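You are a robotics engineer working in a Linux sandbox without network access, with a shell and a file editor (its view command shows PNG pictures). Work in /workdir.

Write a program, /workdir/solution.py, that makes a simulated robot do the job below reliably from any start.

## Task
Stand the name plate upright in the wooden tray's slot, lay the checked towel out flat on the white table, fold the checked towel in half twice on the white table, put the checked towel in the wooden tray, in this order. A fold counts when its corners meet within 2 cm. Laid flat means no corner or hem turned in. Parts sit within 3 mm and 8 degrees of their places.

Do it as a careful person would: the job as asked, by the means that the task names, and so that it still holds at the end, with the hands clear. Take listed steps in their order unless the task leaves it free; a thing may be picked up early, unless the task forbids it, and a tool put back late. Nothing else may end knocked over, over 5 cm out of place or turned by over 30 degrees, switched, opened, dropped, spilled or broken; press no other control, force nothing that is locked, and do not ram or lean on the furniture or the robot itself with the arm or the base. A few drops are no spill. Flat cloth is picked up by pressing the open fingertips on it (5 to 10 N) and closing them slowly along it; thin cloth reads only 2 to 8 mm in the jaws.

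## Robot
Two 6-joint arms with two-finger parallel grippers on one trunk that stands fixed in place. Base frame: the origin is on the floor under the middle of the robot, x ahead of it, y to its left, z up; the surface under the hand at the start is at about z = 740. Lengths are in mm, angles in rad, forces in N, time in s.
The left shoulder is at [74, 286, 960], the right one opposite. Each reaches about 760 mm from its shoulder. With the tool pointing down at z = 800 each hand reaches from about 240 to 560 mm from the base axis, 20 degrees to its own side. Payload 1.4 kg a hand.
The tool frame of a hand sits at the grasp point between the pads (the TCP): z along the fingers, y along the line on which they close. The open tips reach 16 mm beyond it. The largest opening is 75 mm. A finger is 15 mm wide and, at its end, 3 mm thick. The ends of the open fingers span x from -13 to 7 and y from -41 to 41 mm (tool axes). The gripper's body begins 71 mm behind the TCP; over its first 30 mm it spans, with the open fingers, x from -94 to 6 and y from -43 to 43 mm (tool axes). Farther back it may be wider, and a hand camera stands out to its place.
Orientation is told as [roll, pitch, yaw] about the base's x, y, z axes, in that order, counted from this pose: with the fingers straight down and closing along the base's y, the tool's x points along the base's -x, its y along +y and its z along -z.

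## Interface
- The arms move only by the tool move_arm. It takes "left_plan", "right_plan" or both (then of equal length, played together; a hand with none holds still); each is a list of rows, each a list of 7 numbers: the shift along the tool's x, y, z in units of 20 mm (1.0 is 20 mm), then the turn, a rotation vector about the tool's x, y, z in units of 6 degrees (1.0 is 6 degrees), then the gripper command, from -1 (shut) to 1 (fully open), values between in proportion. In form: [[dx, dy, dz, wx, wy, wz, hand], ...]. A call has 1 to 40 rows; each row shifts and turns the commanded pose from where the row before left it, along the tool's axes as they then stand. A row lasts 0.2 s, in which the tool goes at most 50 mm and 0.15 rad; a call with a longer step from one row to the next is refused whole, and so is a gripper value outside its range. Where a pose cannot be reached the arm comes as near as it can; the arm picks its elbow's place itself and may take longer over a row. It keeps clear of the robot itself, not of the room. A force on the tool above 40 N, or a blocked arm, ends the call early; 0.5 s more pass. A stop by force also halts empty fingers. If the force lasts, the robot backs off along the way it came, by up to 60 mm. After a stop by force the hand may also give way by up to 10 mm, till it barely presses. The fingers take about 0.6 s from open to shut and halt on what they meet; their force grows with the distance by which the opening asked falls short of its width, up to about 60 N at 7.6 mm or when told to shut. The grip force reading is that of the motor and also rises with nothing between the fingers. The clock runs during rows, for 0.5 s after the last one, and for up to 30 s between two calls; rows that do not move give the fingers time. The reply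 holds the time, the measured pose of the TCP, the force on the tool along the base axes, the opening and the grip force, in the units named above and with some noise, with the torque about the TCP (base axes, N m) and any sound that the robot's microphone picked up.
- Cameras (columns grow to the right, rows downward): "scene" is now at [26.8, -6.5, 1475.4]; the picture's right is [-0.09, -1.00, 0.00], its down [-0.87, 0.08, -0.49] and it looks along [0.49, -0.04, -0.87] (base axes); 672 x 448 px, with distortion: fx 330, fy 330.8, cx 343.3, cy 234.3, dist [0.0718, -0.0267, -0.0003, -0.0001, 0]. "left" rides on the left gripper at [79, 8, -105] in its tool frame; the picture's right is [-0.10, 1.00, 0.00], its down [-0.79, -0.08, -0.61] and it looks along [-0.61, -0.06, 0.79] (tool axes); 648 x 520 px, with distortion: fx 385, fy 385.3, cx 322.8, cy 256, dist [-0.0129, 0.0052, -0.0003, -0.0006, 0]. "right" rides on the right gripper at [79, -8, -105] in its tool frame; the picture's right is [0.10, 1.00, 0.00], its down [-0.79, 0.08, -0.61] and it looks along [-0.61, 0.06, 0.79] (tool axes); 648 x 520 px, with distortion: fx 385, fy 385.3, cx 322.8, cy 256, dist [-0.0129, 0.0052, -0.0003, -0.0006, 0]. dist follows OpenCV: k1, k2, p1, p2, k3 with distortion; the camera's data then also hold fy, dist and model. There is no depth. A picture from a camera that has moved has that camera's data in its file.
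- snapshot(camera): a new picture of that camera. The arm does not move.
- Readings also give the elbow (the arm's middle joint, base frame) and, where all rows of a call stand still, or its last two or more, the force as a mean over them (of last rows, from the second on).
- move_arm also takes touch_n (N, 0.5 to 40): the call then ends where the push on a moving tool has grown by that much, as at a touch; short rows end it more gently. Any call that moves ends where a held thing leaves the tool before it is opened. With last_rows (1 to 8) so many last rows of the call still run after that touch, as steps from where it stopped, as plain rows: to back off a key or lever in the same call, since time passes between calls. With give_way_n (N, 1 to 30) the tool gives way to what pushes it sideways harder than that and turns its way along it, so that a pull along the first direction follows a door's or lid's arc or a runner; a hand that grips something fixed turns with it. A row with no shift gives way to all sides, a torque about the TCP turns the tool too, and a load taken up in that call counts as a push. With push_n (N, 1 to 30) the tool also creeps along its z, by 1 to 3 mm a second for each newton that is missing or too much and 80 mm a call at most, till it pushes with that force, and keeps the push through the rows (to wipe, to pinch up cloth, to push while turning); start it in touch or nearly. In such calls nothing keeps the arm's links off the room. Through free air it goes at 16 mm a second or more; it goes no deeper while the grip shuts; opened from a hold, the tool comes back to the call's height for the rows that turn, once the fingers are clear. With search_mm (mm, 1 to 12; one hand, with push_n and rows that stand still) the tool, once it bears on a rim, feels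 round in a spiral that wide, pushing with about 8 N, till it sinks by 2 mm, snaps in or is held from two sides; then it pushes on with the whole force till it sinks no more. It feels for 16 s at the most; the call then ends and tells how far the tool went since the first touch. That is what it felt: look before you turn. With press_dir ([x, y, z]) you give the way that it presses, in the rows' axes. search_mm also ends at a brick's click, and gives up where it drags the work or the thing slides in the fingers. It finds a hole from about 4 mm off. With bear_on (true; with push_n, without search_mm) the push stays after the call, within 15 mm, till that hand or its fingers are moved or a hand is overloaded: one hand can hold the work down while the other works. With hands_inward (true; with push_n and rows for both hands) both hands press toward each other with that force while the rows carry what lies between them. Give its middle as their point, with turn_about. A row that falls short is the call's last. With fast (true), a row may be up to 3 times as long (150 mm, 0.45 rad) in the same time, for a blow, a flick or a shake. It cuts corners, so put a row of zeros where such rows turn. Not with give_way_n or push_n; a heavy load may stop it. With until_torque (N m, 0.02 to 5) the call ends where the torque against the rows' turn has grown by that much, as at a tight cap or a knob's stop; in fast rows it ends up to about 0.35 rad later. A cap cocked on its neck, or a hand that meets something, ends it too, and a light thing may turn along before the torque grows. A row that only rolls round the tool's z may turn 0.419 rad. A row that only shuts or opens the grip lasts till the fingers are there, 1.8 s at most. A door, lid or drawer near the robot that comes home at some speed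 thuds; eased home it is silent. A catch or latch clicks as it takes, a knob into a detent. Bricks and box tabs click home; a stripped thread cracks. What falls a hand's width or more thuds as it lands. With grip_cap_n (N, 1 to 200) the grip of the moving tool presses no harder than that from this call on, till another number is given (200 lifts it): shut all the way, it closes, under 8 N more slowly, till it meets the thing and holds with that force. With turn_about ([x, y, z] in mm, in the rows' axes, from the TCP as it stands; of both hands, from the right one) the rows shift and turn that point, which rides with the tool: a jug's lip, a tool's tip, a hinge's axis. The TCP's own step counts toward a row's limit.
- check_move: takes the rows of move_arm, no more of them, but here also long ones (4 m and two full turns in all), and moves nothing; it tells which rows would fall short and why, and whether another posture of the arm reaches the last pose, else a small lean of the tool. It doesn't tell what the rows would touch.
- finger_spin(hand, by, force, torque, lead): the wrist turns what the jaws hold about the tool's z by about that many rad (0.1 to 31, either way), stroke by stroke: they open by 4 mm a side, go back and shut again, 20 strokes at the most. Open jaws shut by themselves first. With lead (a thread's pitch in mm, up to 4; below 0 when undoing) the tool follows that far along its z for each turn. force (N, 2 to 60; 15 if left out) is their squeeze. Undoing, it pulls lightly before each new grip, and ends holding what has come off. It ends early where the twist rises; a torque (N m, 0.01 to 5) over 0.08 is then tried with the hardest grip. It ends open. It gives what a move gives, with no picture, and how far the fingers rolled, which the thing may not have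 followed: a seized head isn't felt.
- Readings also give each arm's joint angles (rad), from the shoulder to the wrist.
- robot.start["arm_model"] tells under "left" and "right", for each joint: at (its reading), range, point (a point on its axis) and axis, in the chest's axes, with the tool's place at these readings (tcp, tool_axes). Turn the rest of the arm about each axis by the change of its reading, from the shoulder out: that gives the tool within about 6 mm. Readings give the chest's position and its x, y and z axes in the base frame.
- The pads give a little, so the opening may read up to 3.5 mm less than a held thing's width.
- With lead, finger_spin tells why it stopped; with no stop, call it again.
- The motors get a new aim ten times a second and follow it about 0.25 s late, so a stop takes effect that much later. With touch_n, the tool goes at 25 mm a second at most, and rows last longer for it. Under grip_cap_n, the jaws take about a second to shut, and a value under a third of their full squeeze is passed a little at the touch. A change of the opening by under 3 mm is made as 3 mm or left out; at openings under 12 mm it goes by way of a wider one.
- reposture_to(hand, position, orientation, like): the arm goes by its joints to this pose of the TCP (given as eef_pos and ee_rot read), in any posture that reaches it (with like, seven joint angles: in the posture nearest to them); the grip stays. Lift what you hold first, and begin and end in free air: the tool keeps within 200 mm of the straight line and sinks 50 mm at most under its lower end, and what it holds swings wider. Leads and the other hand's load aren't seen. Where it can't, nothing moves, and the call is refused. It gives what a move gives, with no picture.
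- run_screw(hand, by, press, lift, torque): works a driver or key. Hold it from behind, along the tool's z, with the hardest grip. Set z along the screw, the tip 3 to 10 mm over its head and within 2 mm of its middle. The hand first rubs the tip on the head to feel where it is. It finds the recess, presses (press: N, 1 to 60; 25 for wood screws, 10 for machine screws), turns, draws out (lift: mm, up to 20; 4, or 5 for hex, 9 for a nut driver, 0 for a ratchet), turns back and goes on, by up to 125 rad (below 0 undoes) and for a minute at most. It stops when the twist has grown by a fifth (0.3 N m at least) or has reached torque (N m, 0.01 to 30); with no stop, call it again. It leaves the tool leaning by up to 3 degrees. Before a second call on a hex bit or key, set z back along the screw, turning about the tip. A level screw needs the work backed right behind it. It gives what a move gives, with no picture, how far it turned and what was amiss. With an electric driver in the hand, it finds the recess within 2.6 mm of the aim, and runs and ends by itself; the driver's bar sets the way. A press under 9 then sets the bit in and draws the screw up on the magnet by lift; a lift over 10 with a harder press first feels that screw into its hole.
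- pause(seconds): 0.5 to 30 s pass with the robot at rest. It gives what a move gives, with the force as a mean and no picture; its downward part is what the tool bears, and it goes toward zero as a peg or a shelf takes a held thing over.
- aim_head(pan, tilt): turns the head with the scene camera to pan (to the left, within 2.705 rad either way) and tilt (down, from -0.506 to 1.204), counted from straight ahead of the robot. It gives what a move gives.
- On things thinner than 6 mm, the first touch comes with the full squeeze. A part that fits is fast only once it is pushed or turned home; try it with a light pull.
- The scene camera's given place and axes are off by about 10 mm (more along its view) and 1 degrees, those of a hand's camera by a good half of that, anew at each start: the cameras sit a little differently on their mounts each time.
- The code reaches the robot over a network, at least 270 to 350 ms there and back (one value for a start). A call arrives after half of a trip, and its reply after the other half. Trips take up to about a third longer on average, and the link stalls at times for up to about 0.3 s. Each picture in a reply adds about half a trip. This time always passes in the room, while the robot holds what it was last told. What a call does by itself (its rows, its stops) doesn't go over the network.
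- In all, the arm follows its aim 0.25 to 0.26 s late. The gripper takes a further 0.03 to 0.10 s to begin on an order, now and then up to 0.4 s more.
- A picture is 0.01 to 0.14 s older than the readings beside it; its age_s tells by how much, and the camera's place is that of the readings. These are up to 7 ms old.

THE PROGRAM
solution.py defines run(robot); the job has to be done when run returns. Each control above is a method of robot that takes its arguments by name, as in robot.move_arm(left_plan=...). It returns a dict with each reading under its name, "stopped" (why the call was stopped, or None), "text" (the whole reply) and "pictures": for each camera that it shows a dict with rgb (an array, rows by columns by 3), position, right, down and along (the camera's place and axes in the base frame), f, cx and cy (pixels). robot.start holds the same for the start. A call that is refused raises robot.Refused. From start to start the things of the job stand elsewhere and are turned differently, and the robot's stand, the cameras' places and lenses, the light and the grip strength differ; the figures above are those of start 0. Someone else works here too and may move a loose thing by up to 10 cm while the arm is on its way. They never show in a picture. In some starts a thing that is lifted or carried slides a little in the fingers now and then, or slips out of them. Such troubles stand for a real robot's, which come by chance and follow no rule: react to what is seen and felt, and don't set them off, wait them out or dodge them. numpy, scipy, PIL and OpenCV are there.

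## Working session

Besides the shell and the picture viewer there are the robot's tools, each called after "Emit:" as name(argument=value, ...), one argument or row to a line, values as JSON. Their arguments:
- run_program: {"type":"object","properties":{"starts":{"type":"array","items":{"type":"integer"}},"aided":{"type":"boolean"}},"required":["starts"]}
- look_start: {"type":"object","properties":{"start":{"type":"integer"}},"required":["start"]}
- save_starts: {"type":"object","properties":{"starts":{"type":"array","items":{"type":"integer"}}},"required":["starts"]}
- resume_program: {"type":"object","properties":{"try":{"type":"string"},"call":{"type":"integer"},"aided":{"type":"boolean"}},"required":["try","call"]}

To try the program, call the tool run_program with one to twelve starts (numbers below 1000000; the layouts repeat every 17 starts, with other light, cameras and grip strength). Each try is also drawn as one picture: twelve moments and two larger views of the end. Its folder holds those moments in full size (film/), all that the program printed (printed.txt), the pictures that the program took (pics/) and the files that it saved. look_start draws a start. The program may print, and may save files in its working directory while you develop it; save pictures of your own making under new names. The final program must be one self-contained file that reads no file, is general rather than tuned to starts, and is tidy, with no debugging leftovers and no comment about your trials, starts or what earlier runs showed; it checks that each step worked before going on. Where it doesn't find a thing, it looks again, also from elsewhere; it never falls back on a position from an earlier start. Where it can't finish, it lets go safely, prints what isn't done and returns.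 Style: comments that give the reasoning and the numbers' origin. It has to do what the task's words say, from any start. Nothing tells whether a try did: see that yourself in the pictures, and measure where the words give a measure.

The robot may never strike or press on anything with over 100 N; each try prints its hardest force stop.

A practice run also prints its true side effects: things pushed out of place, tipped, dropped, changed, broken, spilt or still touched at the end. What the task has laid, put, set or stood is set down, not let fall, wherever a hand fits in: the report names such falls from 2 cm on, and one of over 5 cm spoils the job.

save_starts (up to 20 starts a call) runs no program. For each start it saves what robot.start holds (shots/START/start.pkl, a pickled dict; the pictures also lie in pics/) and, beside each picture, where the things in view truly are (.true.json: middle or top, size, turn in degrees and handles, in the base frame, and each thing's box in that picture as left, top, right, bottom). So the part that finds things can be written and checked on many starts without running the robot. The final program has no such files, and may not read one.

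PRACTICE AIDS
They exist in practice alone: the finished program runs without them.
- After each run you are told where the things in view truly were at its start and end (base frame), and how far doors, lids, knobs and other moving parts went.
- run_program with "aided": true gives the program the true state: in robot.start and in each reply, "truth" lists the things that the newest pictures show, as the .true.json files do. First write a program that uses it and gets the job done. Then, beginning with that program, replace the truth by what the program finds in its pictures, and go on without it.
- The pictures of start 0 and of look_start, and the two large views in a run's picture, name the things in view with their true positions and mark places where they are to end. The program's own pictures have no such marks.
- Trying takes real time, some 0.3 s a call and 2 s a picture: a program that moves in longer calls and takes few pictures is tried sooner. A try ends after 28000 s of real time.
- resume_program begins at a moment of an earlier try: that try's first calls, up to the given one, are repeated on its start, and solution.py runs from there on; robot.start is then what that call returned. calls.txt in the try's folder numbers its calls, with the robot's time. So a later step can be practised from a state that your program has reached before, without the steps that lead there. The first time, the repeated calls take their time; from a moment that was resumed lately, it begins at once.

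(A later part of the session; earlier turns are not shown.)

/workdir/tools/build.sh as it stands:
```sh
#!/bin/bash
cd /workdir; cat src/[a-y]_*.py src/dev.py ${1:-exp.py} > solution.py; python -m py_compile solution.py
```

```bash
cd /workdir && wc -l src/*.py && cat src/m_fold.py
```

```text
   391 src/a_core.py
   163 src/b_tray.py
   154 src/c_plate.py
   293 src/d_towel.py
   107 src/dev.py
   330 src/j_job.py
   318 src/k_cloth.py
   287 src/l_flat.py
   397 src/m_fold.py
    25 src/n_main.py
  2465 total


# ---------------------------------------------------------------- steps 3 and 4: folding, and into the tray

FOLDED = {1: vec(437, 157), 2: vec(220, 166)}      # as measured: each fold's bend takes up a few mm
HALF = FOLDED[1][1] / 2
LAYER = 1.15                        # the cloth's thickness, as felt
STACK = 2 * LAYER + 2               # a leaning fingertip on two layers: it touches with its edge
BITE = 39.0                         # less than two checks of cloth slide under the finger instead of rising
GAP = 11.0                          # the outer finger comes down this far beyond the hems
HOLD = vec(24, 38)                  # from the end and from the hems: corners over 30 mm from a grip droop and get tucked under
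SKEW = 82                           # of the fingers to the towel's length, in degrees: the wrist's roll ends near 90


def upright(tip, yaw, lean=0.0, tilt=vec(0, 0, 0)):
    """The pose with the fingertips at tip; lean is in degrees, and tilt swings the fingertips along it by its length."""
    R = rot(np.cross(tilt, UP)) @ tool_down(yaw, np.radians(lean))
    return tip - TIP * R[:, 2], R


class End(namedtuple("End", "corner length width closed", defaults=[vec(0, FOLDED[1][1])])):
    """An end of the towel, once folded: its open corner, the directions along the towel and across it, and how far
    in these the closed corner lies."""

    def at(self, length, width, height):
        return at_height(self.corner + length * self.length + width * self.width, TABLE_Z + height)

    def side_on(self, turn, dip, skew):
        """The axes of a hand that holds the open corner by its faces. Its fingers lie skew to the towel's length and dip
        toward what was the underside; turn takes the end from lying through hanging (90) to lying turned over. In degrees."""
        turn, dip, skew = np.radians((turn, dip, skew))
        z, x = self.width * np.sin(skew) + self.length * np.cos(skew), self.length * np.sin(skew) - self.width * np.cos(skew)
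        return rot(turn * np.cross(UP, self.length)) @ rot(dip * np.cross(UP, z)) @ np.c_[x, np.cross(z, x), z]


class Folding(ClothHands):
    """The first fold is made by lifting the towel by the fold line. A pinch doesn't take several layers surely, and
    layers that are pushed up into a tent shift by 12 mm unless a fold joins them. So from then on the hand on the
    tray's side holds the towel by its faces, and the other one lifts the edge for it."""

    def __init__(self, station):
        super().__init__(station)
        self.hand, self.helper, self.side = station.near, OTHER[station.near], SIDE[station.near]
        self.folds, self.creased = 0, False
        self.shift = vec(0, 0)    # from the scene camera's view to the helper's, in the middle of the table
        self.toward = 0.0         # the heading of the folded towel's length: its outline doesn't tell the two ends apart

    def run(self):
        """Looks, does the next step, and looks again. A fold that went wrong is undone by laying the towel out anew."""
        restarts = 0
        for _ in range(30):
            try:
                if self.folds == 0:
                    self.first_fold(Flattening(self.station).run())
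                    continue
                top = self.look()
                if self.folds == 2 and self.stowed(top):
                    return
                frame = self.packet(top)
                if frame is None:
                    self.folds, restarts = 0, restarts + 1
                    if restarts > V.get('restarts', 2):
                        break
                elif self.folds == 1:
                    if self.place_strip(frame):
                        self.second_fold(frame) if self.creased else self.crease(frame, top)
                elif self.turn_packet(frame):
                    self.stow(top, frame)
            except Lost as lost:
                blame(lost)
                self.put_down()
        raise Trouble("the towel is not in the tray" if self.folds == 2 else "the towel is not folded twice")

    def packet(self, top):
        """The folded towel's frame, with x along its length; None if its size is wrong."""
        sheets = top.sheets()
        if not sheets:
            return None
        frame, size = sheets[0].outline()
        if size[0] < size[1]:
            frame, size = frame + (0, 0, np.pi / 2), size[::-1]
        frame[2] = self.toward + wrap(frame[2] - self.toward, np.pi)
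        dev_fold(self.body, frame, size, 'packet%d' % self.folds)
        return frame if (np.abs(size - FOLDED[self.folds]) < 22).all() else None

    def slide(self, frame, goal, places, width):
        """Moves the towel from frame to goal under fingertips that press on these places of it. Cloth
        holds better on cloth than on the table, so the layers stay as they are."""
        body, ways = self.body, {}
        steps = [frame + s * (goal - frame) for s in np.linspace(0, 1, 7)]
        for hand, place in places.items():
            ahead = self.azimuth(hand, out_of(steps[3], place))
            yaw = ahead - steps[3][2] + (0 if width else wrap(steps[3][2] + np.pi / 2 - ahead, np.pi))
            ways[hand] = [body.arm[hand].reach(at_height(out_of(step, place), TABLE_Z + 3), yaw + step[2], 0.0, True, 40)
                          for step in steps]
            if not all(ways[hand]):
                raise OutOfReach
        pressed = {h: [self.pressed(h, *pose, 6) for pose in way] for h, way in ways.items()}
        self.hover({h: way[0] for h, way in ways.items()}, 45, opening(width))
        body.move({h: [(way[0][0] + 12 * UP, way[0][1]), pressed[h][0]] for h, way in ways.items()}, step=9, rest=1)
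        if width:                # it takes both fingertips to turn the towel with one hand
            self.level(places)
        body.move({h: [(p, R @ way[0][1].T @ body.aim(h)[1]) for p, R in way] for h, way in pressed.items()}, step=12)
        body.move({h: (way[-1][0] + 60 * UP, way[-1][1]) for h, way in ways.items()}, step=14)
        self.toward = frame[2] + 0.7 * (goal[2] - frame[2])       # the fingertips slip by about a quarter of the turn

    def take_edge(self, pose, out, layers, bite):
        """pose: where the helper's inner finger pins all layers. The outer one comes along the table and pushes their edges
        up against it, into a tent. Till they have all begun to rise, the hand rolls so that this finger stays down."""
        body, hand, wide, (p, axes) = self.body, self.helper, bite + GAP, pose

        def roll(width):
            return rot(np.arcsin(layers * LAYER / (max(width, bite) + 3)) * np.cross(UP, out))

        def at(height):
            return {hand: jaw_pose(p + TIP * axes[:, 2] + height * UP, roll(wide) @ axes, out, wide)}

        body.move(at(25), step=15, grip=opening(wide), rest=1)
        self.press(at(0), 2.5)
        aim, R = body.aim(hand)
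        pin, R = aim - jaw_pose(np.zeros(3), R, out, wide)[0], roll(wide).T @ R
        stroke = [(*jaw_pose(pin, roll(width) @ R, out, width), opening(width)) for width in np.r_[wide - 5:3:-5, 0, 0, 0]]
        if body.play({hand: stroke}):
            body.jaws([hand], -1.0, rows=2)
        skid = body.tip(hand) - body.aim(hand)[0] - TIP * R[:, 2]
        print("#%d edge" % body.robot.n, body.width(hand), body.tip(hand) - p - TIP * axes[:, 2], skid)
        if body.width(hand) < 0.5:
            raise Lost
        self.holds[hand] = heading(-out) - yaw_of(axes)
        return body.tip(hand) - p - TIP * axes[:, 2] - 3 * out

    def lay_edge(self, pose, out):
        """Lets go of a tent at that pose. Only the outer finger moves, and the cloth springs after it."""
        body, hand, (p, R) = self.body, self.helper, pose
        body.move({hand: pose}, step=10, rest=1)
        body.play({hand: [(*jaw_pose(p + TIP * R[:, 2], R, out, width), opening(width + body.width(hand)))
                          for width in (0, 5, 10, 15, 20, 24, 24)]})
        self.holds.pop(hand, None)
        body.move({hand: (body.aim(hand)[0] - 45 * R[:, 2] + 15 * UP, R)}, step=12)

    def pat(self, spots, layers):
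        """The helper presses a ridge flat at these spots, with its fingertips in line with it."""
        body, hand, way = self.body, self.helper, []
        for spot in spots:
            if self.within_reach({hand: spot}):
                p, R = self.pinch_pose(hand, spot)
                way += [(p + (layers * LAYER + height) * UP, R) for height in (24, -12, -12, 24)]
        if way:
            self.hover({hand: way[0]}, 25, opening(32))
            body.move({hand: way + [(way[-1][0] + 25 * UP, way[-1][1])]}, step=12)

    # ---- the first fold

    def first_fold(self, sheet):
        """The hands lift the towel by its middle line. The corners then miss by twice the pinch's error, so each hand
        aims by the stripes that its own camera sees. It pinches 66 mm in: nearer to the hem, the pleat rucks it."""
        body, spots = self.body, line_spots(sheet, TOWEL[1] / 2, 66)
        inked = np.diff(sheet.pattern(vec((10, TOWEL[1] / 2 - 10), (10, TOWEL[1] / 2 + 10))))[0] * CHECK / 2
        shifts, views = self.match(spots, sheet.top)
        for hand in HANDS:
            spot = shifted(spots[hand], shifts[hand])
            frame, sides = np.r_[spot.point, spot.closing], np.sort(np.sin(spot.inward - spot.closing) * vec(-10, 50))
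            flanks = vec(*(views[hand].stripe(frame, (x - 40, sides[0]), (x + 40, sides[1])) - inked for x in (-45, 45)))
            print("   flanks", wrap(flanks, 40))
            off = np.angle(np.exp(1j * np.pi * flanks / CHECK).sum()) * CHECK / np.pi
            spots[hand] = shifted(spot, off * along(spot.closing)[:2])
        self.pinch(spots, 2.5)
        span = norm(body.tip("left") - body.tip("right")) + 12
        self.lay_doubled(TOWEL[1] / 2, span, 1, max(self.room()[0] + 195, 480), -self.side * 60)
        self.folds, self.toward, self.creased = 1, -self.side * np.pi / 2, False

    def crease(self, frame, top):
        """A fold that isn't pressed stands up by a check, and that flange would kink in the second fold."""
        spots = [Spot(out_of(frame, (x, self.side * (FOLDED[1][1] / 2 - 9))), frame[2], frame[2] + self.side * np.pi / 2)
                 for x in np.linspace(-180, 180, 6)]
        self.shift = self.match({self.helper: spots[2]}, top)[0][self.helper]
        self.pat([shifted(spot, self.shift) for spot in spots], 2)
        self.creased = True

    # ---- the second fold

    def place_strip(self, frame):
        """Brings the end on the tray's side to where both hands reach it all the way over. Returns whether it is there already."""
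        (near, right), (_, left) = self.station.table
        heading_ = -self.side * np.radians(102)
        corner = vec(max(392, near + 105), -self.side * min(-10, (left if self.side < 0 else -right) - 470), heading_)
        goal = np.r_[out_of(corner, FOLDED[1] / 2 * (1, self.side)), heading_]
        if np.abs((frame - goal) / (18, 22, 0.07)).max() < 1:
            return True
        self.slide(frame, goal, {self.hand: (-135, 0), self.helper: (115, 0)}, 0)

    def corner(self, view, end, outward, closed, reach):
        """Where the open or the closed corner shows, along and across that end, which faces along the towel's length
        (outward = 1) or against it."""
        width, side = FOLDED[1][1] * closed, self.side * (1 if closed else -1)
        frame = np.r_[end.at(0, width, 0)[:2], heading(end.length)]
        box = view.extent(frame, *np.sort([vec(-45, -45) - reach / 2, vec(8, 8) + reach] * vec(outward, side), 0))
        if box is None:
            raise Lost
        return vec(box[int(outward > 0), 0], self.side * box[int(side > 0), 1] + width)

    def sight(self, views, end, outward, slack):
        """Finds that end anew, with a view of its open corner and one of its closed corner."""
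        for reach in (slack, 18):
            turn = np.mean([wrap(view.grain(end.at(-25 * outward, width, 0)[:2]) - heading(end.length), np.pi / 2)
                            for view, width in zip(views, (45, 125))])
            end = End(end.corner, rot(turn * UP) @ end.length, rot(turn * UP) @ end.width)
            first, last = (self.corner(view, end, outward, closed, reach) for closed, view in enumerate(views))
            print("   end", first, last, np.degrees(turn))
            if np.abs(first).max() > reach + 4 or np.abs(last - first - (0, FOLDED[1][1])).max() > 25:
                raise Lost
            end = End(end.at(*first, 0), end.length, end.width, last - first)
        dev_fold(self.body, np.r_[end.corner[:2], heading(end.length)], end.closed, 'sight')
        return end

    def helper_pose(self, end, tip, tilt=0, lean=0):
        """The helper's pose with its jaws closing along the towel's length. It leans away from the robot, and tilts
        away from its shoulder, as wished or as far as its reach needs."""
        grid = cells((0, -3), (15, 6)).reshape(-1, 2) * 5
        for angle, leaning in grid[np.argsort(((grid - (tilt, lean)) ** 2) @ (1 if tilt else 99, 2), kind="stable")]:
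            pose = upright(tip, heading(end.width), leaning, -np.radians(angle) * end.length)
            spare = 0 if tilt else 45 * UP - 40 * end.length        # to come down from above with the jaws open
            if all(self.body.arm[self.helper].fits(pose[0] + off, pose[1], 0.12) for off in (0, spare)):
                return pose
        raise OutOfReach

    def hand_pose(self, end, tip, turn, skew=SKEW, width=4):
        """The pose of the hand that holds the faces, with its lower fingertip at tip. Near the table it dips by 35 degrees,
        for its body's sake."""
        grid = cells((-6, -3), (7, 8)).reshape(-1, 2) * 3
        cos = np.cos(np.radians(turn))
        for more, askew in grid[np.argsort((grid ** 2) @ (1, 2), kind="stable")]:
            R = end.side_on(turn, 35 * np.sign(cos) * abs(cos) ** 0.6 + more, skew + askew)
            pose = jaw_pose(tip, R, UP, width * abs(cos))
            if self.body.arm[self.hand].fits(*pose, 0.12):
                return pose
        raise OutOfReach

    def second_fold(self, frame):
        """Both hands turn one end over onto the other. No open corner hangs free meanwhile: one that
        does gets tucked under as it lands."""
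        end = End(at_height(out_of(frame, -FOLDED[1] / 2 * (1, self.side)) + self.shift, 0),
                  along(frame[2]), along(frame[2] + self.side * np.pi / 2))
        self.hover({self.hand: self.hand_pose(end, end.at(-25, -25, 50), 0, 70, 42),
                    self.helper: self.helper_pose(end, end.at(20, 145, 60))}, 0, opening(42))
        end = self.sight([self.look_from(self.hand), self.look_from(self.helper)], end, -1, 30)
        try:
            end, holds = self.take_end(end)
        except Lost:
            if self.hand in self.holds:
                self.slip_off(-end.width, [self.hand])
            raise
        self.land(self.turn_over(end, holds), holds)

    def take_end(self, end):
        """The helper lifts the end near its open side, and the other hand slips a finger into the arch that this makes.
        Then the helper lets go, and takes the closed side in a tent. Returns the end, and both grips' places on it."""
        body, hand, helper, wide = self.body, self.hand, self.helper, 42

        def lying(length, width, height, skew=70, gap=wide):
            return self.hand_pose(end, end.at(length, width, height), 0, skew, gap)

        p, R = self.helper_pose(end, end.at(BITE + 58 * end.closed[0] / end.closed[1], 58, STACK), lean=-10)
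        body.move({helper: (p + 45 * UP, R)}, step=20)
        skid = self.take_edge((p, R), -end.length, 2, BITE) @ end.length
        p, end = p + skid * end.length, end._replace(corner=end.at(skid, 0, 0))
        body.move({helper: (p + 52 * UP + 10 * end.length, R), hand: lying(-15, -30, 28)}, step=10)
        body.move({hand: [lying(66, -27, 8), lying(66, -12, 4), lying(66, 34, 4)]}, step=10, rest=1)      # where the arch is highest
        dev_see(body, hand, end, 'under')
        self.lay_edge((p + 36 * UP + 4 * end.length, R), -end.length)
        body.move({helper: self.helper_pose(end, end.at(-5, 62, 75)), hand: lying(*HOLD, 5, SKEW)}, step=8)
        body.play({hand: [(*lying(*HOLD, 6, SKEW, width + 3), opening(width)) for width in np.r_[wide - 8:0:-8, 0, 0, 0]],
                   helper: [(*body.aim(helper), 1.0)]})
        self.holds[hand] = 0.0
        dev_see(body, hand, end, 'faces')
        if body.width(hand) < 0.5:
            raise Lost
        end = self.sight([self.look_from(helper)] * 2, end, -1, 24)
        hold, tent = vec(end.length, end.width) @ (body.tip(hand) - end.corner), end.closed + (BITE, -20)
        print("   hold", hold, tent)
        pose = self.helper_pose(end, end.at(*tent, STACK))
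        body.move({helper: (pose[0] + 50 * UP, pose[1])}, step=20)
        self.take_edge(pose, -end.length, 2, BITE)
        return end, {hand: hold, helper: tent}

    def carry_end(self, end, holds, way, step):
        """way: how far along the towel the open corner's hold is, its height, by how much it is turned, and the helper's tilt."""
        body, goals, (hold, tent) = self.body, {self.hand: [], self.helper: []}, holds.values()
        for length, height, turn, tilt in way:
            foot = (tent - hold)[0] * along(np.radians(turn))        # what is farther from the end hangs lower
            goals[self.hand].append(self.hand_pose(end, end.at(length, hold[1], height), turn))
            goals[self.helper].append(self.helper_pose(end, end.at(length + foot[0], tent[1] - 3, height - foot[1]), tilt))
        stopped = body.move(goals, step=step)
        print("   w", [body.width(hand) for hand in HANDS], stopped)
        if stopped:
            raise Lost

    def turn_over(self, end, holds):
        """The hands don't reach across the whole length, so they first drag the other end toward them. It then stays
        where the scene camera sees it. Returns that end."""
        inset = holds[self.hand][0]
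        self.carry_end(end, holds, [(inset, 28, 12, 5), (inset - 8, 80, 38, 15)], 10)
        self.carry_end(end, holds, [(inset - 50, 165, 58, 30), (inset - 110, 225, 72, 40)], 16)
        end = end._replace(corner=end.at(180, 0, 0) - at_height(self.shift, 0))
        try:
            end = self.sight([Top(self.body.look("scene"), self.station.table, self.station.tray)] * 2, end, 1, 45)
            self.folds = 2
        except Lost:
            self.folds = 0
        end = end._replace(corner=end.corner + at_height(self.shift, 0))
        # A little above the diagonal on which the upper half would hang straight down.
        half = FOLDED[1][0] / 2 - inset
        self.carry_end(end, holds, [(-inset - V.get('short', 2) - s * half, 14 + s ** 0.7 * (half - 6), 180 - 92 * s ** 0.6, 45 - 10 * (s > 0.2))
                                    for s in (1.1, 0.8, 0.6, 0.42, 0.27, 0.15, 0.06, 0)], 13)
        return end

    def land(self, end, holds):
        """The tent's outer half is left folded back. The helper strokes it out while the other hand still holds on."""
        body, hand, helper = self.body, self.hand, self.helper
        dev_see(body, hand, end, 'low')
        foot = at_height(body.aim(helper)[0] + TIP * body.aim(helper)[1][:, 2], TABLE_Z + STACK + 6)
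        self.lay_edge(self.helper_pose(end, foot, 45), -end.length)
        p, R = self.helper_pose(end, foot)
        body.move({helper: (p + 35 * UP - 14 * end.length, R)}, step=14, grip=-1.0)
        dev_see(body, helper, end, 'flap')
        body.move({helper: [(p + up * UP + on * end.length, R) for on, up in ((-14, 2), (24, 2), (24, -14), (24, 45))]}, step=8)
        dev_see(body, helper, end, 'stroked')
        self.slip_off(-unit(body.aim(hand)[1][:, 2] * (1, 1, 0)), [hand])
        dev_see(body, hand, end, 'off')
        self.toward = heading(end.length)

    # ---- into the tray

    def turn_packet(self, frame):
        """Turns the closed side toward the tray, with room for a hand between the two and for the other hand's
        finger before the second fold. Returns whether the towel lies so already."""
        beside = HALF + max(TRAY_HALF[1] - self.side * self.station.tray[1] + 125, -20)
        goal = vec(max(402, self.room()[0] + 150), -self.side * beside, 0.0)
        if np.abs((frame - goal) / (20, 25, 0.1)).max() < 1:
            return True
        goal[2] = frame[2] - np.clip(1.15 * frame[2], -2, 2)
        self.slide(frame, goal, {self.nearer_hand(frame + goal): (0, 0)}, 70)

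    def stow(self, top, frame):
        """The helper lifts the second fold a little. The other hand slips a finger under the closed side, takes it by its
        faces and draws the towel in over the rim, low down: layers that hang free fan out."""
        body, tray, hand, helper, side = self.body, self.station.tray, self.hand, self.helper, self.side
        edge = np.r_[out_of(frame, (0, side * HALF)), frame[2] + side * np.pi / 2]
        shifts, views = self.match({hand: Spot(edge[:2], edge[2], frame[2])}, top)
        edge[:2] += shifts[hand]
        box = views[hand].extent(edge, (-50, -35), (30, 35))
        if box is None:
            raise Lost
        middle, out, ahead = np.r_[out_of(edge, (box[1, 0], 0)), 0], along(edge[2]), along(frame[2])
        dev_fold(body, frame, box[1], 'side')

        # The fingers also point 40 degrees away from the robot, or they wouldn't reach the farthest tray.
        lying = rot(side * np.radians(20) * UP) @ rot(np.radians(50) * np.cross(UP, out)) @ tool_down(frame[2], np.radians(15))

        def pose(point, z, steeper=0, width=0.0):
            """With the lower fingertip at that place."""
            return jaw_pose(at_height(point, z), rot(np.radians(steeper) * np.cross(out, UP)) @ lying, -out, width)

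        deep, beyond, bite = V.get('deep', 30), V.get('v', 20), 30
        entry, hold = middle - deep * out - 30 * ahead, middle - deep * out + beyond * ahead
        self.hover({hand: pose(entry + 110 * out, TABLE_Z, 0, OPEN_MM)}, 45, 1.0)
        nose = np.r_[(middle - FOLDED[2][0] / 2 * ahead - 35 * out)[:2], frame[2] + np.pi]
        self.hover({helper: upright(at_height(out_of(nose, (-12, 0)), TABLE_Z), nose[2] - side * np.pi / 2, 20)}, 45, 1.0)
        box = self.look_from(helper).extent(nose, (-50, -25), (30, 25))
        if box is None:
            raise Lost
        p, R = upright(at_height(out_of(nose, (box[1, 0] - bite, 0)), TABLE_Z + STACK + 2 * LAYER + 1), nose[2] - side * np.pi / 2, 30)
        self.take_edge((p, R), -ahead, 4, bite)
        body.move({helper: (p + 55 * UP + 8 * ahead, R)}, step=10)
        body.move({hand: [pose(point, TABLE_Z + 3, 0, OPEN_MM) for point in (entry + (deep + 15) * out, entry, hold)]}, step=10)
        dev_see(body, hand, frame, 'under2')
        self.lay_edge((p + 3 * UP, R), -ahead)
        self.station.park([helper])
        body.play({hand: [(*pose(hold, TABLE_Z + 4, 0, width + 4), opening(width)) for width in np.r_[66:0:-9, 0, 0, 0]]})
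        dev_see(body, hand, frame, 'faces2')
        place, z, steeper = hold[:2], TABLE_Z + 6, 0
        if body.width(hand) > 1.5:
            way = [out_of(tray, (beyond - 5, side * y)) for y in (-TRAY_HALF[1] - 80, -60, 0, HALF - deep - 7, HALF - deep + 8)]
            place, z, steeper = way[4], TRAY_FLOOR + 10, 20
            body.move({hand: [pose(hold, TABLE_Z + 25), pose(way[0], RIM_Z + 30)]}, step=14)
            dev_see(body, hand, tray, 'rim')
            body.move({hand: [pose(way[1], RIM_Z + 30, 5), pose(way[2], RIM_Z + 30, 10), pose(way[3], RIM_Z, 15), pose(place, z, steeper)]}, step=11)
        # The lower finger draws out along the tray's floor and rises before it meets the wall.
        body.play({hand: [(*pose(place + (back * out - 0.6 * up * ahead)[:2], z + up, steeper, width), opening(width + 4)) for width, back, up in
                          ((8, 0, 0), (16, 0, 0), (24, 0, 0), (24, 6, 3), (24, 12, 7), (24, 18, 12), (24, 24, 20), (24, 30, 35), (24, 36, 60))]})
        body.move({hand: (body.aim(hand)[0] + vec(-40, 0, 60), body.aim(hand)[1])}, step=20)

    def stowed(self, top):
        """A quarter of the folded towel's top is red, of which about 7000 mm2 show."""
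        inside, outside = reds_in_tray(top.view, self.station.tray)
        dev_fold(self.body, self.station.tray, vec(inside, outside), 'stowed?')
        return inside > 3500 and outside < 400 and not top.cloth.any()
```

```bash
cd /workdir && cat tools/f.sh tmp/eF.py exp_all.py src/dev.py src/n_main.py
```

```text
#!/bin/bash
cd /workdir; (cat tmp/cal$1.py; echo "V=dict($2)"; cat tmp/e${3:-F}.py) > exp.py; tools/build.sh; python -c "import solution"
def run(robot):
    r,s=resumed(robot,CAL); f=Folding(s); b=s.body
    f.shift=vec(*V.get("shift",(0,0))); f.folds,f.toward,f.creased=V.get('folds',0),rad(V.get('toward',90)),V.get('creased',False)
    if V.get('stop'):
        def halt(*a): raise Trouble('halt')
        setattr(f,V['stop'],halt)
    try: f.run()
    except Exception as e: blame(e); say('not done', repr(e))
    say(V,''.join(l for l in open('log.txt') if 'offset' not in l and 'level' not in l and 'nick' not in l).replace('  ',' ')[-6000:])


_run = run
def run(robot):
    r=Spy(robot,False); feel=Station.feel_table
    def feel_and_save(s):
        print('#%d t%.0f PLATE'%(r.n,s.body.now['time'])); feel(s); save_cal(s)
    Station.feel_table=feel_and_save
    _run(r)
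    L=open('log.txt').read().split('\n')
    say(r.last['time'], [l[:150] for l in L if 'one:' in l], [l[l.find('gaps'):] for l in L if 'FOLD' in l][-1:])
LIMIT=600
V=dict(restarts=0,see=1)


# ---- development aids
import time as _time, pickle as _pickle
np.set_printoptions(precision=1, suppress=True, linewidth=220)
rad = np.radians
import builtins as _b
say = _b.print
if __name__ == '<run_path>':
    def print(*a, **k):
        with open('log.txt', 'a') as f: _b.print(*a, **k, file=f)


class Spy:
    def __init__(self, robot, verbose=True):
        self._r = robot; self.start = robot.start; self.Refused = robot.Refused; self.n = 0; self.truth = robot.start.get('truth'); self.v = verbose
        self.log = []
        self.last = robot.start

    def __getattr__(self, name):
        f = getattr(self._r, name)
        def call(**k):
            t0 = _time.time()
            r = f(**k); self.n += 1
            if r.get('truth'): self.truth = r['truth']
            if 'left_eef_pos' in r: self.last = r
            if name != 'snapshot' and r.get('stopped') and 'touch_n' not in k and not self.v: print('#%d STOPPED %s' % (self.n, r['stopped'][:100]), [np.round(r[h + '_wrist_force']) for h in HANDS])
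            if V.get('trace') and name == 'move_arm' and self.thing('checked towel'):
                print('#%d' % self.n, ' '.join('%d,%d,%d' % (c[0], c[1], c[2] - 741) for c in self.thing('checked towel')['own_corners']), '|', ' '.join('%d,%d,%d w%.1f' % (*r[h + '_eef_pos'], r[h + '_grip_width']) for h in HANDS))
            if name == 'snapshot':
                rec = dict(pic=r['pictures'][k['camera']], truth=r.get('truth'), cam=k['camera'], state={a: b for a, b in self.last.items() if a not in ('pictures', 'text', 'truth', 'arm_model')})
                rec['pic'] = dict(rec['pic']); rec['png'] = cv2.imencode('.png', rec['pic'].pop('rgb')[:, :, ::-1])[1].tobytes()
                _pickle.dump(rec, open('s%03d_%s.pkl' % (self.n, k['camera']), 'wb'))
                if self.v: print('#%d snap %s' % (self.n, k['camera']))
            elif name == 'move_arm' and self.v:
                s = ''
                for h in HANDS:
                    if h + '_plan' in k:
                        s += ' %s n%d p%s r%s F%s w%.1f g%.0f' % (h[0], len(k[h + '_plan']), np.array(r[h + '_eef_pos']), np.degrees(r[h + '_ee_rot']), np.array(r[h + '_wrist_force']), r[h + '_grip_width'], r[h + '_grip_force'])
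                extra = [l for l in r['text'].split('\n') if not l.startswith(('stopped', 'time', 'left_', 'right_', 'left joints', 'right joints', 'chest', 'head'))]
                print('#%d t%.1f%s %s %s real %.1f' % (self.n, r['time'], s, (r['stopped'] or '')[:90], extra or '', _time.time() - t0))
            return r
        return call

    def thing(self, name):
        for t in self.truth or []:
            if t['name'] == name: return t


def dev_pinch(body, h, pose):
    t = body.robot.thing('checked towel'); p = pose[0] + TIP * pose[1][:, 2]
    d = np.linalg.norm(np.array(t['own_corners'])[:, :2] - p[:2], axis=1) if t else np.zeros(1)
    print('#%d %s %d,%d y%d w%.1f c%d d%.0f' % (body.robot.n, h[0], p[0], p[1], np.degrees(wrap(heading(pose[1][:, 1]) - np.pi / 2)), body.width(h), d.argmin(), d.min()))


def dev_state(body, sheets):
    t = body.robot.thing('checked towel'); s = sheets[0] if sheets else None
    print('#%d t%.0f open %s' % (body.robot.n, body.now['time'], t and '%s(%s)' % (t['lies_open'], ','.join('%d' % (c[2] - 741) for c in t['own_corners']))), [len(x.members) for x in sheets[:3]],
          s and '%s faults %d slack %.0f' % (' '.join('%.2f' % c.flaw for c in s.corners), s.faults().sum(), s.slack()))
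    if body.now['time'] > LIMIT: raise Trouble('time')


def dev_fold(body, frame, seen, sheet):
    t = body.robot.thing('checked towel'); c = np.array(t['own_corners']) if t else np.zeros((4, 3))
    print('#%d t%.0f FOLD' % (body.robot.n, body.now['time']), frame[:2].round(), np.degrees(frame[2]).round(), seen.round(), sheet, 'true',
          ' '.join('%d,%d,%d' % (*into(frame, q), q[2] - 741) for q in c), 'z', t and [int(q[2] - 741) for q in t['corners']], t and int(t['top_z'] - 741), 'gaps', [int(norm(c[a] - c[b])) for a, b in ((0, 1), (2, 3), (0, 3), (1, 2), (0, 2), (1, 3))])


LIMIT = 1e9


def resumed(robot, cal):
    r = Spy(robot, False); s = Station.__new__(Station); b = s.body = Body.__new__(Body); s.robot = b.robot = r
    b.now = r.pause(seconds=0.5); A = np.array
    b.arm = {h: Arm(ARM_MODEL[h], A(b.now["chest position"], float)) for h in HANDS}
    for h in HANDS: b.arm[h].error = A(cal['error'][h])
    b.grip = {h: 1.0 if b.width(h) > 60 else opening(b.width(h)) if b.width(h) > 8 else -1.0 for h in HANDS}
    b.told = {h: b.reading(h) for h in HANDS}
    b.mount = {c: A(m) for c, m in cal['mount'].items()}; b.seat = {h: (A(p), A(R)) for h, (p, R) in cal['seat'].items()}
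    s.tray, s.table, s.near = A(cal['tray']), tuple(A(cal['table'])), 'right'
    save_cal(s)
    return r, s


def save_cal(s):
    _pickle.dump((s.tray, s.body.mount, {h: s.body.arm[h].error for h in HANDS}, s.table), open('cal.pkl', 'wb'))


def blame(e):
    import traceback
    print(type(e).__name__, ' '.join('%s:%d' % (x.name, x.lineno) for x in traceback.extract_tb(e.__traceback__)[1:]), e)


ARM_MODEL = {'left': {'at': [0.77405, 0.30491, 0.0, 1.56032, 1.27357, 1.57446, 0.77004], 'range': [[-2.58309, 3.01942], [-1.53589, 2.05949], [0.0, 0.0], [0.03491, 3.05433], [-1.53589, 1.53589], [0.03491, 3.10669], [-2.05949, 2.05949]], 'point': [[60.0, 300.0, -40.9], [74.3, 286.0, 0.0], [74.3, 286.0, 0.0], [131.0, 230.6, 251.8], [311.1, 54.5, 238.1], [339.5, 26.8, 164.2], [311.4, 54.4, 128.8]], 'axis': [[0.0, 0.0, -1.0], [0.6991, 0.715, 0.0], [0.0, 0.0, 0.0], [0.6991, 0.715, 0.0], [0.6991, 0.715, 0.0], [0.715, -0.6991, 0.0028], [-0.0046, -0.0007, 1.0]], 'slides': [False, False, False, False, False, False, False], 'tcp': [268.0, 54.7, -2.4], 'tool_axes': [[-1.0, 0.004, -0.0046], [0.004, 1.0, 0.0007], [0.0046, 0.0007, -1.0]]}, 'right': {'at': [0.46565, 0.14364, 0.0, 1.60727, 1.38876, 1.56661, 0.46408], 'range': [[-2.58309, 3.01942], [-1.53589, 2.05949], [0.0, 0.0], [0.03491, 3.05433], [-1.53589, 1.53589], [0.03491, 3.10669], [-2.05949, 2.05949]], 'point': [[60.0, -300.0, -40.9], [77.9, -291.0, 0.0], [77.9, -291.0, 0.0], [111.6, -274.0, 261.3], [336.6, -161.0, 276.4], [372.0, -143.2, 202.5], [336.7, -160.8, 167.1]], 'axis': [[0.0, 0.0, 1.0], [-0.4491, 0.8935, 0.0], [0.0, 0.0, 0.0], [-0.4491, 0.8935, 0.0], [-0.4491, 0.8935, 0.0], [-0.8935, -0.4491, -0.0021], [0.0, 0.0046, -1.0]], 'slides': [False, False, False, False, False, False, False], 'tcp': [292.7, -160.2, 36.1], 'tool_axes':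 [[-1.0, -0.0016, 0.0], [-0.0016, 1.0, 0.0046], [0.0, 0.0046, -1.0]]}}


V = {}


def dev_look(body, frame):
    body.look('scene'); dev_fold(body, frame, vec(0, 0), None)


def dev_see(body, camera, frame, tag):
    if V.get('see'):
        if isinstance(frame, End): frame = np.r_[frame.corner[:2], heading(frame.length)]
        body.look(camera); dev_fold(body, frame, np.r_[into(frame, body.tip('right')), body.width('left') * 10, body.width('right') * 10], tag)


# ---------------------------------------------------------------- the job

STEPS = ("stand the name plate in the tray's slot", "lay the towel out flat", "fold it once", "fold it again", "put it in the tray")


def run(robot):
    station, folding = Station(robot), None
    try:
        station.survey()
        PlateWork(station).run()
        folding = Folding(station)
        station.feel_table()
        folding.run()
        print("Done: the name plate stands in the slot, and the towel lies in the tray, folded twice.")
    except Exception as trouble:        # whatever it was, the hands must not be left holding or pressing
        done = 0 if folding is None else 1 + folding.folds + (folding.folds > 0)
        print(f"Not done: {', '.join(STEPS[done:])} ({trouble!r}).")
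        try:
            if folding is not None:
                folding.put_down()
            station.park()
        except (Lost, robot.Refused):
            station.body.jaws(HANDS, 1.0)
```

```bash
cd /workdir && tools/f.sh 57_5 "see=1,restarts=0,stop='turn_packet',folds=1,toward=103,creased=True,shift=(-4,-2)" && echo ok
```

```text
ok
```

Emit:
resume_program(
  try="142_start5",
  call=49,
  aided=true,
)

```text
start 5: the program ran to its end; ended at 113 s after 2 calls; force stops 0; side effects: none; picture: runs/143_start5/film.png
truly, at the start (base frame, mm): name plate middle [238.0, -357.0, 768.0], turned -58.0 degrees; checked towel middle [447.0, 238.0, 759.0], its own corners [[408.0, 245.0, 741.0], [339.0, 164.0, 770.0], [445.0, 144.0, 741.0], [608.0, 287.0, 741.0]], 30% lying open; white table top [480.0, -55.0, 740.0], turned -90.0 degrees; linen tray top [470.0, -420.0, 746.0], turned -90.0 degrees; wooden tray middle [461.0, -420.0, 755.0], turned -90.0 degrees
truly, at the end (base frame, mm): name plate middle [238.0, -357.0, 768.0], turned -58.0 degrees; checked towel middle [447.0, 238.0, 759.0], its own corners [[408.0, 245.0, 741.0], [339.0, 164.0, 770.0], [445.0, 144.0, 741.0], [608.0, 287.0, 741.0]], 30% lying open; white table top [480.0, -55.0, 740.0], turned -90.0 degrees; linen tray top [470.0, -420.0, 746.0], turned -90.0 degrees; wooden tray middle [461.0, -420.0, 755.0], turned -90.0 degrees
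not done Trouble('the towel is not folded twice')
{'see': 1, 'restarts': 0, 'stop': 'turn_packet', 'folds': 1, 'toward': 103, 'creased': True, 'shift': (-4, -2)} #2 t112 FOLD [482. 234.] 61.0 [240. 234.] packet1 true -25,70,0 -129,92,29 -96,-10,0 107,-84,0 z [13, 15, 3, 0] 57 gaps [110, 216, 204, 111, 107, 297]
Trouble run:2008 the towel is not folded twice
```

```bash
cd /workdir && head -3 runs/142_start5/calls.txt | cut -c1-200; wc -l runs/142_start5/calls.txt; sed -n 120,128p runs/142_start5/calls.txt | cut -c1-120; sed -n 168,178p runs/142_start5/calls.txt | cut -c1-120; head -30 runs/142_start5/log.txt | cut -c1-220
```

```text
1 3.6 s move_arm
2 5.0 s aim_head
3 5.2 s snapshot
221 runs/142_start5/calls.txt
120 274.4 s move_arm
121 276.2 s move_arm
122 280.5 s move_arm
123 280.8 s snapshot
124 282.3 s pause
125 282.6 s snapshot
126 288.9 s move_arm
127 289.2 s snapshot
128 291.2 s move_arm
168 378.2 s move_arm
169 387.1 s move_arm
170 388.5 s move_arm
171 391.0 s move_arm
172 391.3 s snapshot
173 396.7 s move_arm
174 397.0 s snapshot
175 397.6 s snapshot
176 399.7 s move_arm
177 401.4 s move_arm
178 403.6 s move_arm
#2 t282 open 1.0(0,0,2,2) [88] 0.07 0.07 0.20 0.20 faults 0 slack 3
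   offset [ 0. -4.] 0.97 240
   offset [ 2. -2.] 0.96 70
   nick 1 0.76 0.87
   offset [-4.  2.] 0.98 240
   offset [-4.  0.] 0.97 70
   nick 3 0.67 1.02
   offset [-4.  4.] 0.96 240
   offset [ 0. -4.] 0.97 240
   offset [-2.  0.] 0.98 70
   offset [2. 0.] 0.98 70
   flanks [1.1 0.3]
   flanks [-0.6 -0.8]
   miss [ 2.4 -2.3  0. ] [ 6.5 -0.8  0. ]
   miss [ 1.2 -0.3  0. ] [ 0.6 -0.4  0. ]
   level l 0.16
   level r -0.11
   level l 0.05
   level r -0.10
   level r 0.07
#23 l 418,153 y-90 w2.0 c3 d153
#23 r 420,-151 y90 w2.3 c0 d149
  span 320 lag 6
   topple [(array([482.1, 215.6, 804.4]), np.float64(0.0)), (array([484.7, -96.9, 802.7]), np.float64(0.0))]
  settle l 20 0.5
  settle r 31 0.8
#33 t342 FOLD [458.  62.] 89.0 [434. 163.] packet1 true -221,81,0 -218,87,1 216,86,3 210,83,0 z [2, 3, 1, 15] 15 gaps [6, 7, 432, 435, 438, 429]
#39 t361 FOLD [428. 212.] 103.0 [435. 164.] packet1 true -221,80,0 -217,87,1 216,87,3 210,84,0 z [1, 3, 1, 15] 15 gaps [7, 7, 431, 433, 437, 428]
   offset [-6. -2.] 0.98 240
   offset [-4. -2.] 0.98 70
```

Emit:
resume_program(
  try="142_start5",
  call=172,
  aided=true,
)

```text
start 5: the program ran to its end; ended at 842 s after 208 calls; force stops 0; side effects: none; picture: runs/144_start5/film.png
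truly, at the start (base frame, mm): name plate middle [238.0, -357.0, 768.0], turned -58.0 degrees; checked towel middle [447.0, 238.0, 759.0], its own corners [[408.0, 245.0, 741.0], [339.0, 164.0, 770.0], [445.0, 144.0, 741.0], [608.0, 287.0, 741.0]], 30% lying open; white table top [480.0, -55.0, 740.0], turned -90.0 degrees; linen tray top [470.0, -420.0, 746.0], turned -90.0 degrees; wooden tray middle [461.0, -420.0, 755.0], turned -90.0 degrees
truly, at the end (base frame, mm): name plate middle [238.0, -357.0, 768.0], turned -58.0 degrees; checked towel middle [425.0, 198.0, 743.0], its own corners [[430.0, -23.0, 741.0], [411.0, -29.0, 757.0], [294.0, 388.0, 744.0], [296.0, 385.0, 741.0]], 51% lying open; white table top [480.0, -55.0, 740.0], turned -90.0 degrees; wooden tray middle [461.0, -420.0, 755.0], turned -90.0 degrees
1, 3, 16, 3] 17 gaps [25, 4, 429, 433, 432, 429]
Lost second_fold:2182 sight:2144 <genexpr>:2144 corner:2135 
#153 t719 FOLD [433. 203.] 106.0 [431. 162.] packet1 true -216,63,0 -217,83,16 215,83,3 212,82,0 z [1, 3, 16, 3] 17 gaps [25, 4, 429, 433, 432, 429]
Lost second_fold:2182 sight:2144 <genexpr>:2144 corner:2135 
#158 t730 FOLD [433. 203.] 106.0 [432. 162.] packet1 true -216,63,0 -217,83,16 215,83,3 212,82,0 z [1, 3, 16, 3] 17 gaps [25, 4, 429, 433, 432, 429]
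Lost second_fold:2182 sight:2144 <genexpr>:2144 corner:2135 
 settle r 9 0.4
#164 t743 FOLD [433. 203.] 106.0 [432. 162.] packet1 true -216,63,0 -217,83,16 215,83,3 212,82,0 z [1, 3, 16, 3] 17 gaps [25, 4, 429, 433, 432, 429]
Lost second_fold:2182 sight:2144 <genexpr>:2144 corner:2135 
#169 t754 FOLD [433. 203.] 106.0 [432. 162.] packet1 true -216,63,0 -217,83,16 215,83,3 212,82,0 z [1, 3, 16, 3] 17 gaps [25, 4, 429, 433, 432, 429]
Lost second_fold:2182 sight:2144 <genexpr>:2144 corner:2135 
#174 t766 FOLD [433. 203.] 106.0 [432. 162.] packet1 true -216,63,0 -217,83,16 215,83,3 212,82,0 z [1, 3, 16, 3] 17 gaps [25, 4, 429, 433, 432, 429]
 settle l 9 0.4
Lost second_fold:2182 sight:2144 <genexpr>:2144 corner:2135 
#180 t778 FOLD [433. 203.] 106.0 [432. 162.] packet1 true -216,63,0 -217,83,16 215,83,3 212,82,0 z [1, 3, 16, 3] 17 gaps [25, 4, 429, 433, 432, 429]
Lost second_fold:2182 sight:2144 <genexpr>:2144 corner:2135 
#185 t790 FOLD [433. 203.] 106.0 [432. 162.] packet1 true -216,63,0 -217,83,16 215,83,3 212,82,0 z [1, 3, 16, 3] 17 gaps [25, 4, 429, 433, 432, 429]
Lost second_fold:2182 sight:2144 <genexpr>:2144 corner:2135 
#190 t801 FOLD [433. 203.] 106.0 [431. 162.] packet1 true -216,63,0 -217,83,16 215,83,3 212,82,0 z [1, 3, 16, 3] 17 gaps [25, 4, 429, 433, 432, 429]
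Lost second_fold:2182 sight:2144 <genexpr>:2144 corner:2135 
#195 t812 FOLD [433. 203.] 106.0 [432. 162.] packet1 true -216,63,0 -217,83,16 215,83,3 212,82,0 z [1, 3, 16, 3] 17 gaps [25, 4, 429, 433, 432, 429]
Lost second_fold:2182 sight:2144 <genexpr>:2144 corner:2135 
#200 t824 FOLD [433. 203.] 106.0 [431. 162.] packet1 true -216,63,0 -217,83,16 215,83,3 212,82,0 z [1, 3, 16, 3] 17 gaps [25, 4, 429, 433, 432, 429]
Lost second_fold:2182 sight:2144 <genexpr>:2144 corner:2135 
#205 t835 FOLD [433. 203.] 106.0 [432. 162.] packet1 true -216,63,0 -217,83,16 215,83,3 212,82,0 z [1, 3, 16, 3] 17 gaps [25, 4, 429, 433, 432, 429]
Lost second_fold:2182 sight:2144 <genexpr>:2144 corner:2135 
Trouble run:2008 the towel is not folded twice
```

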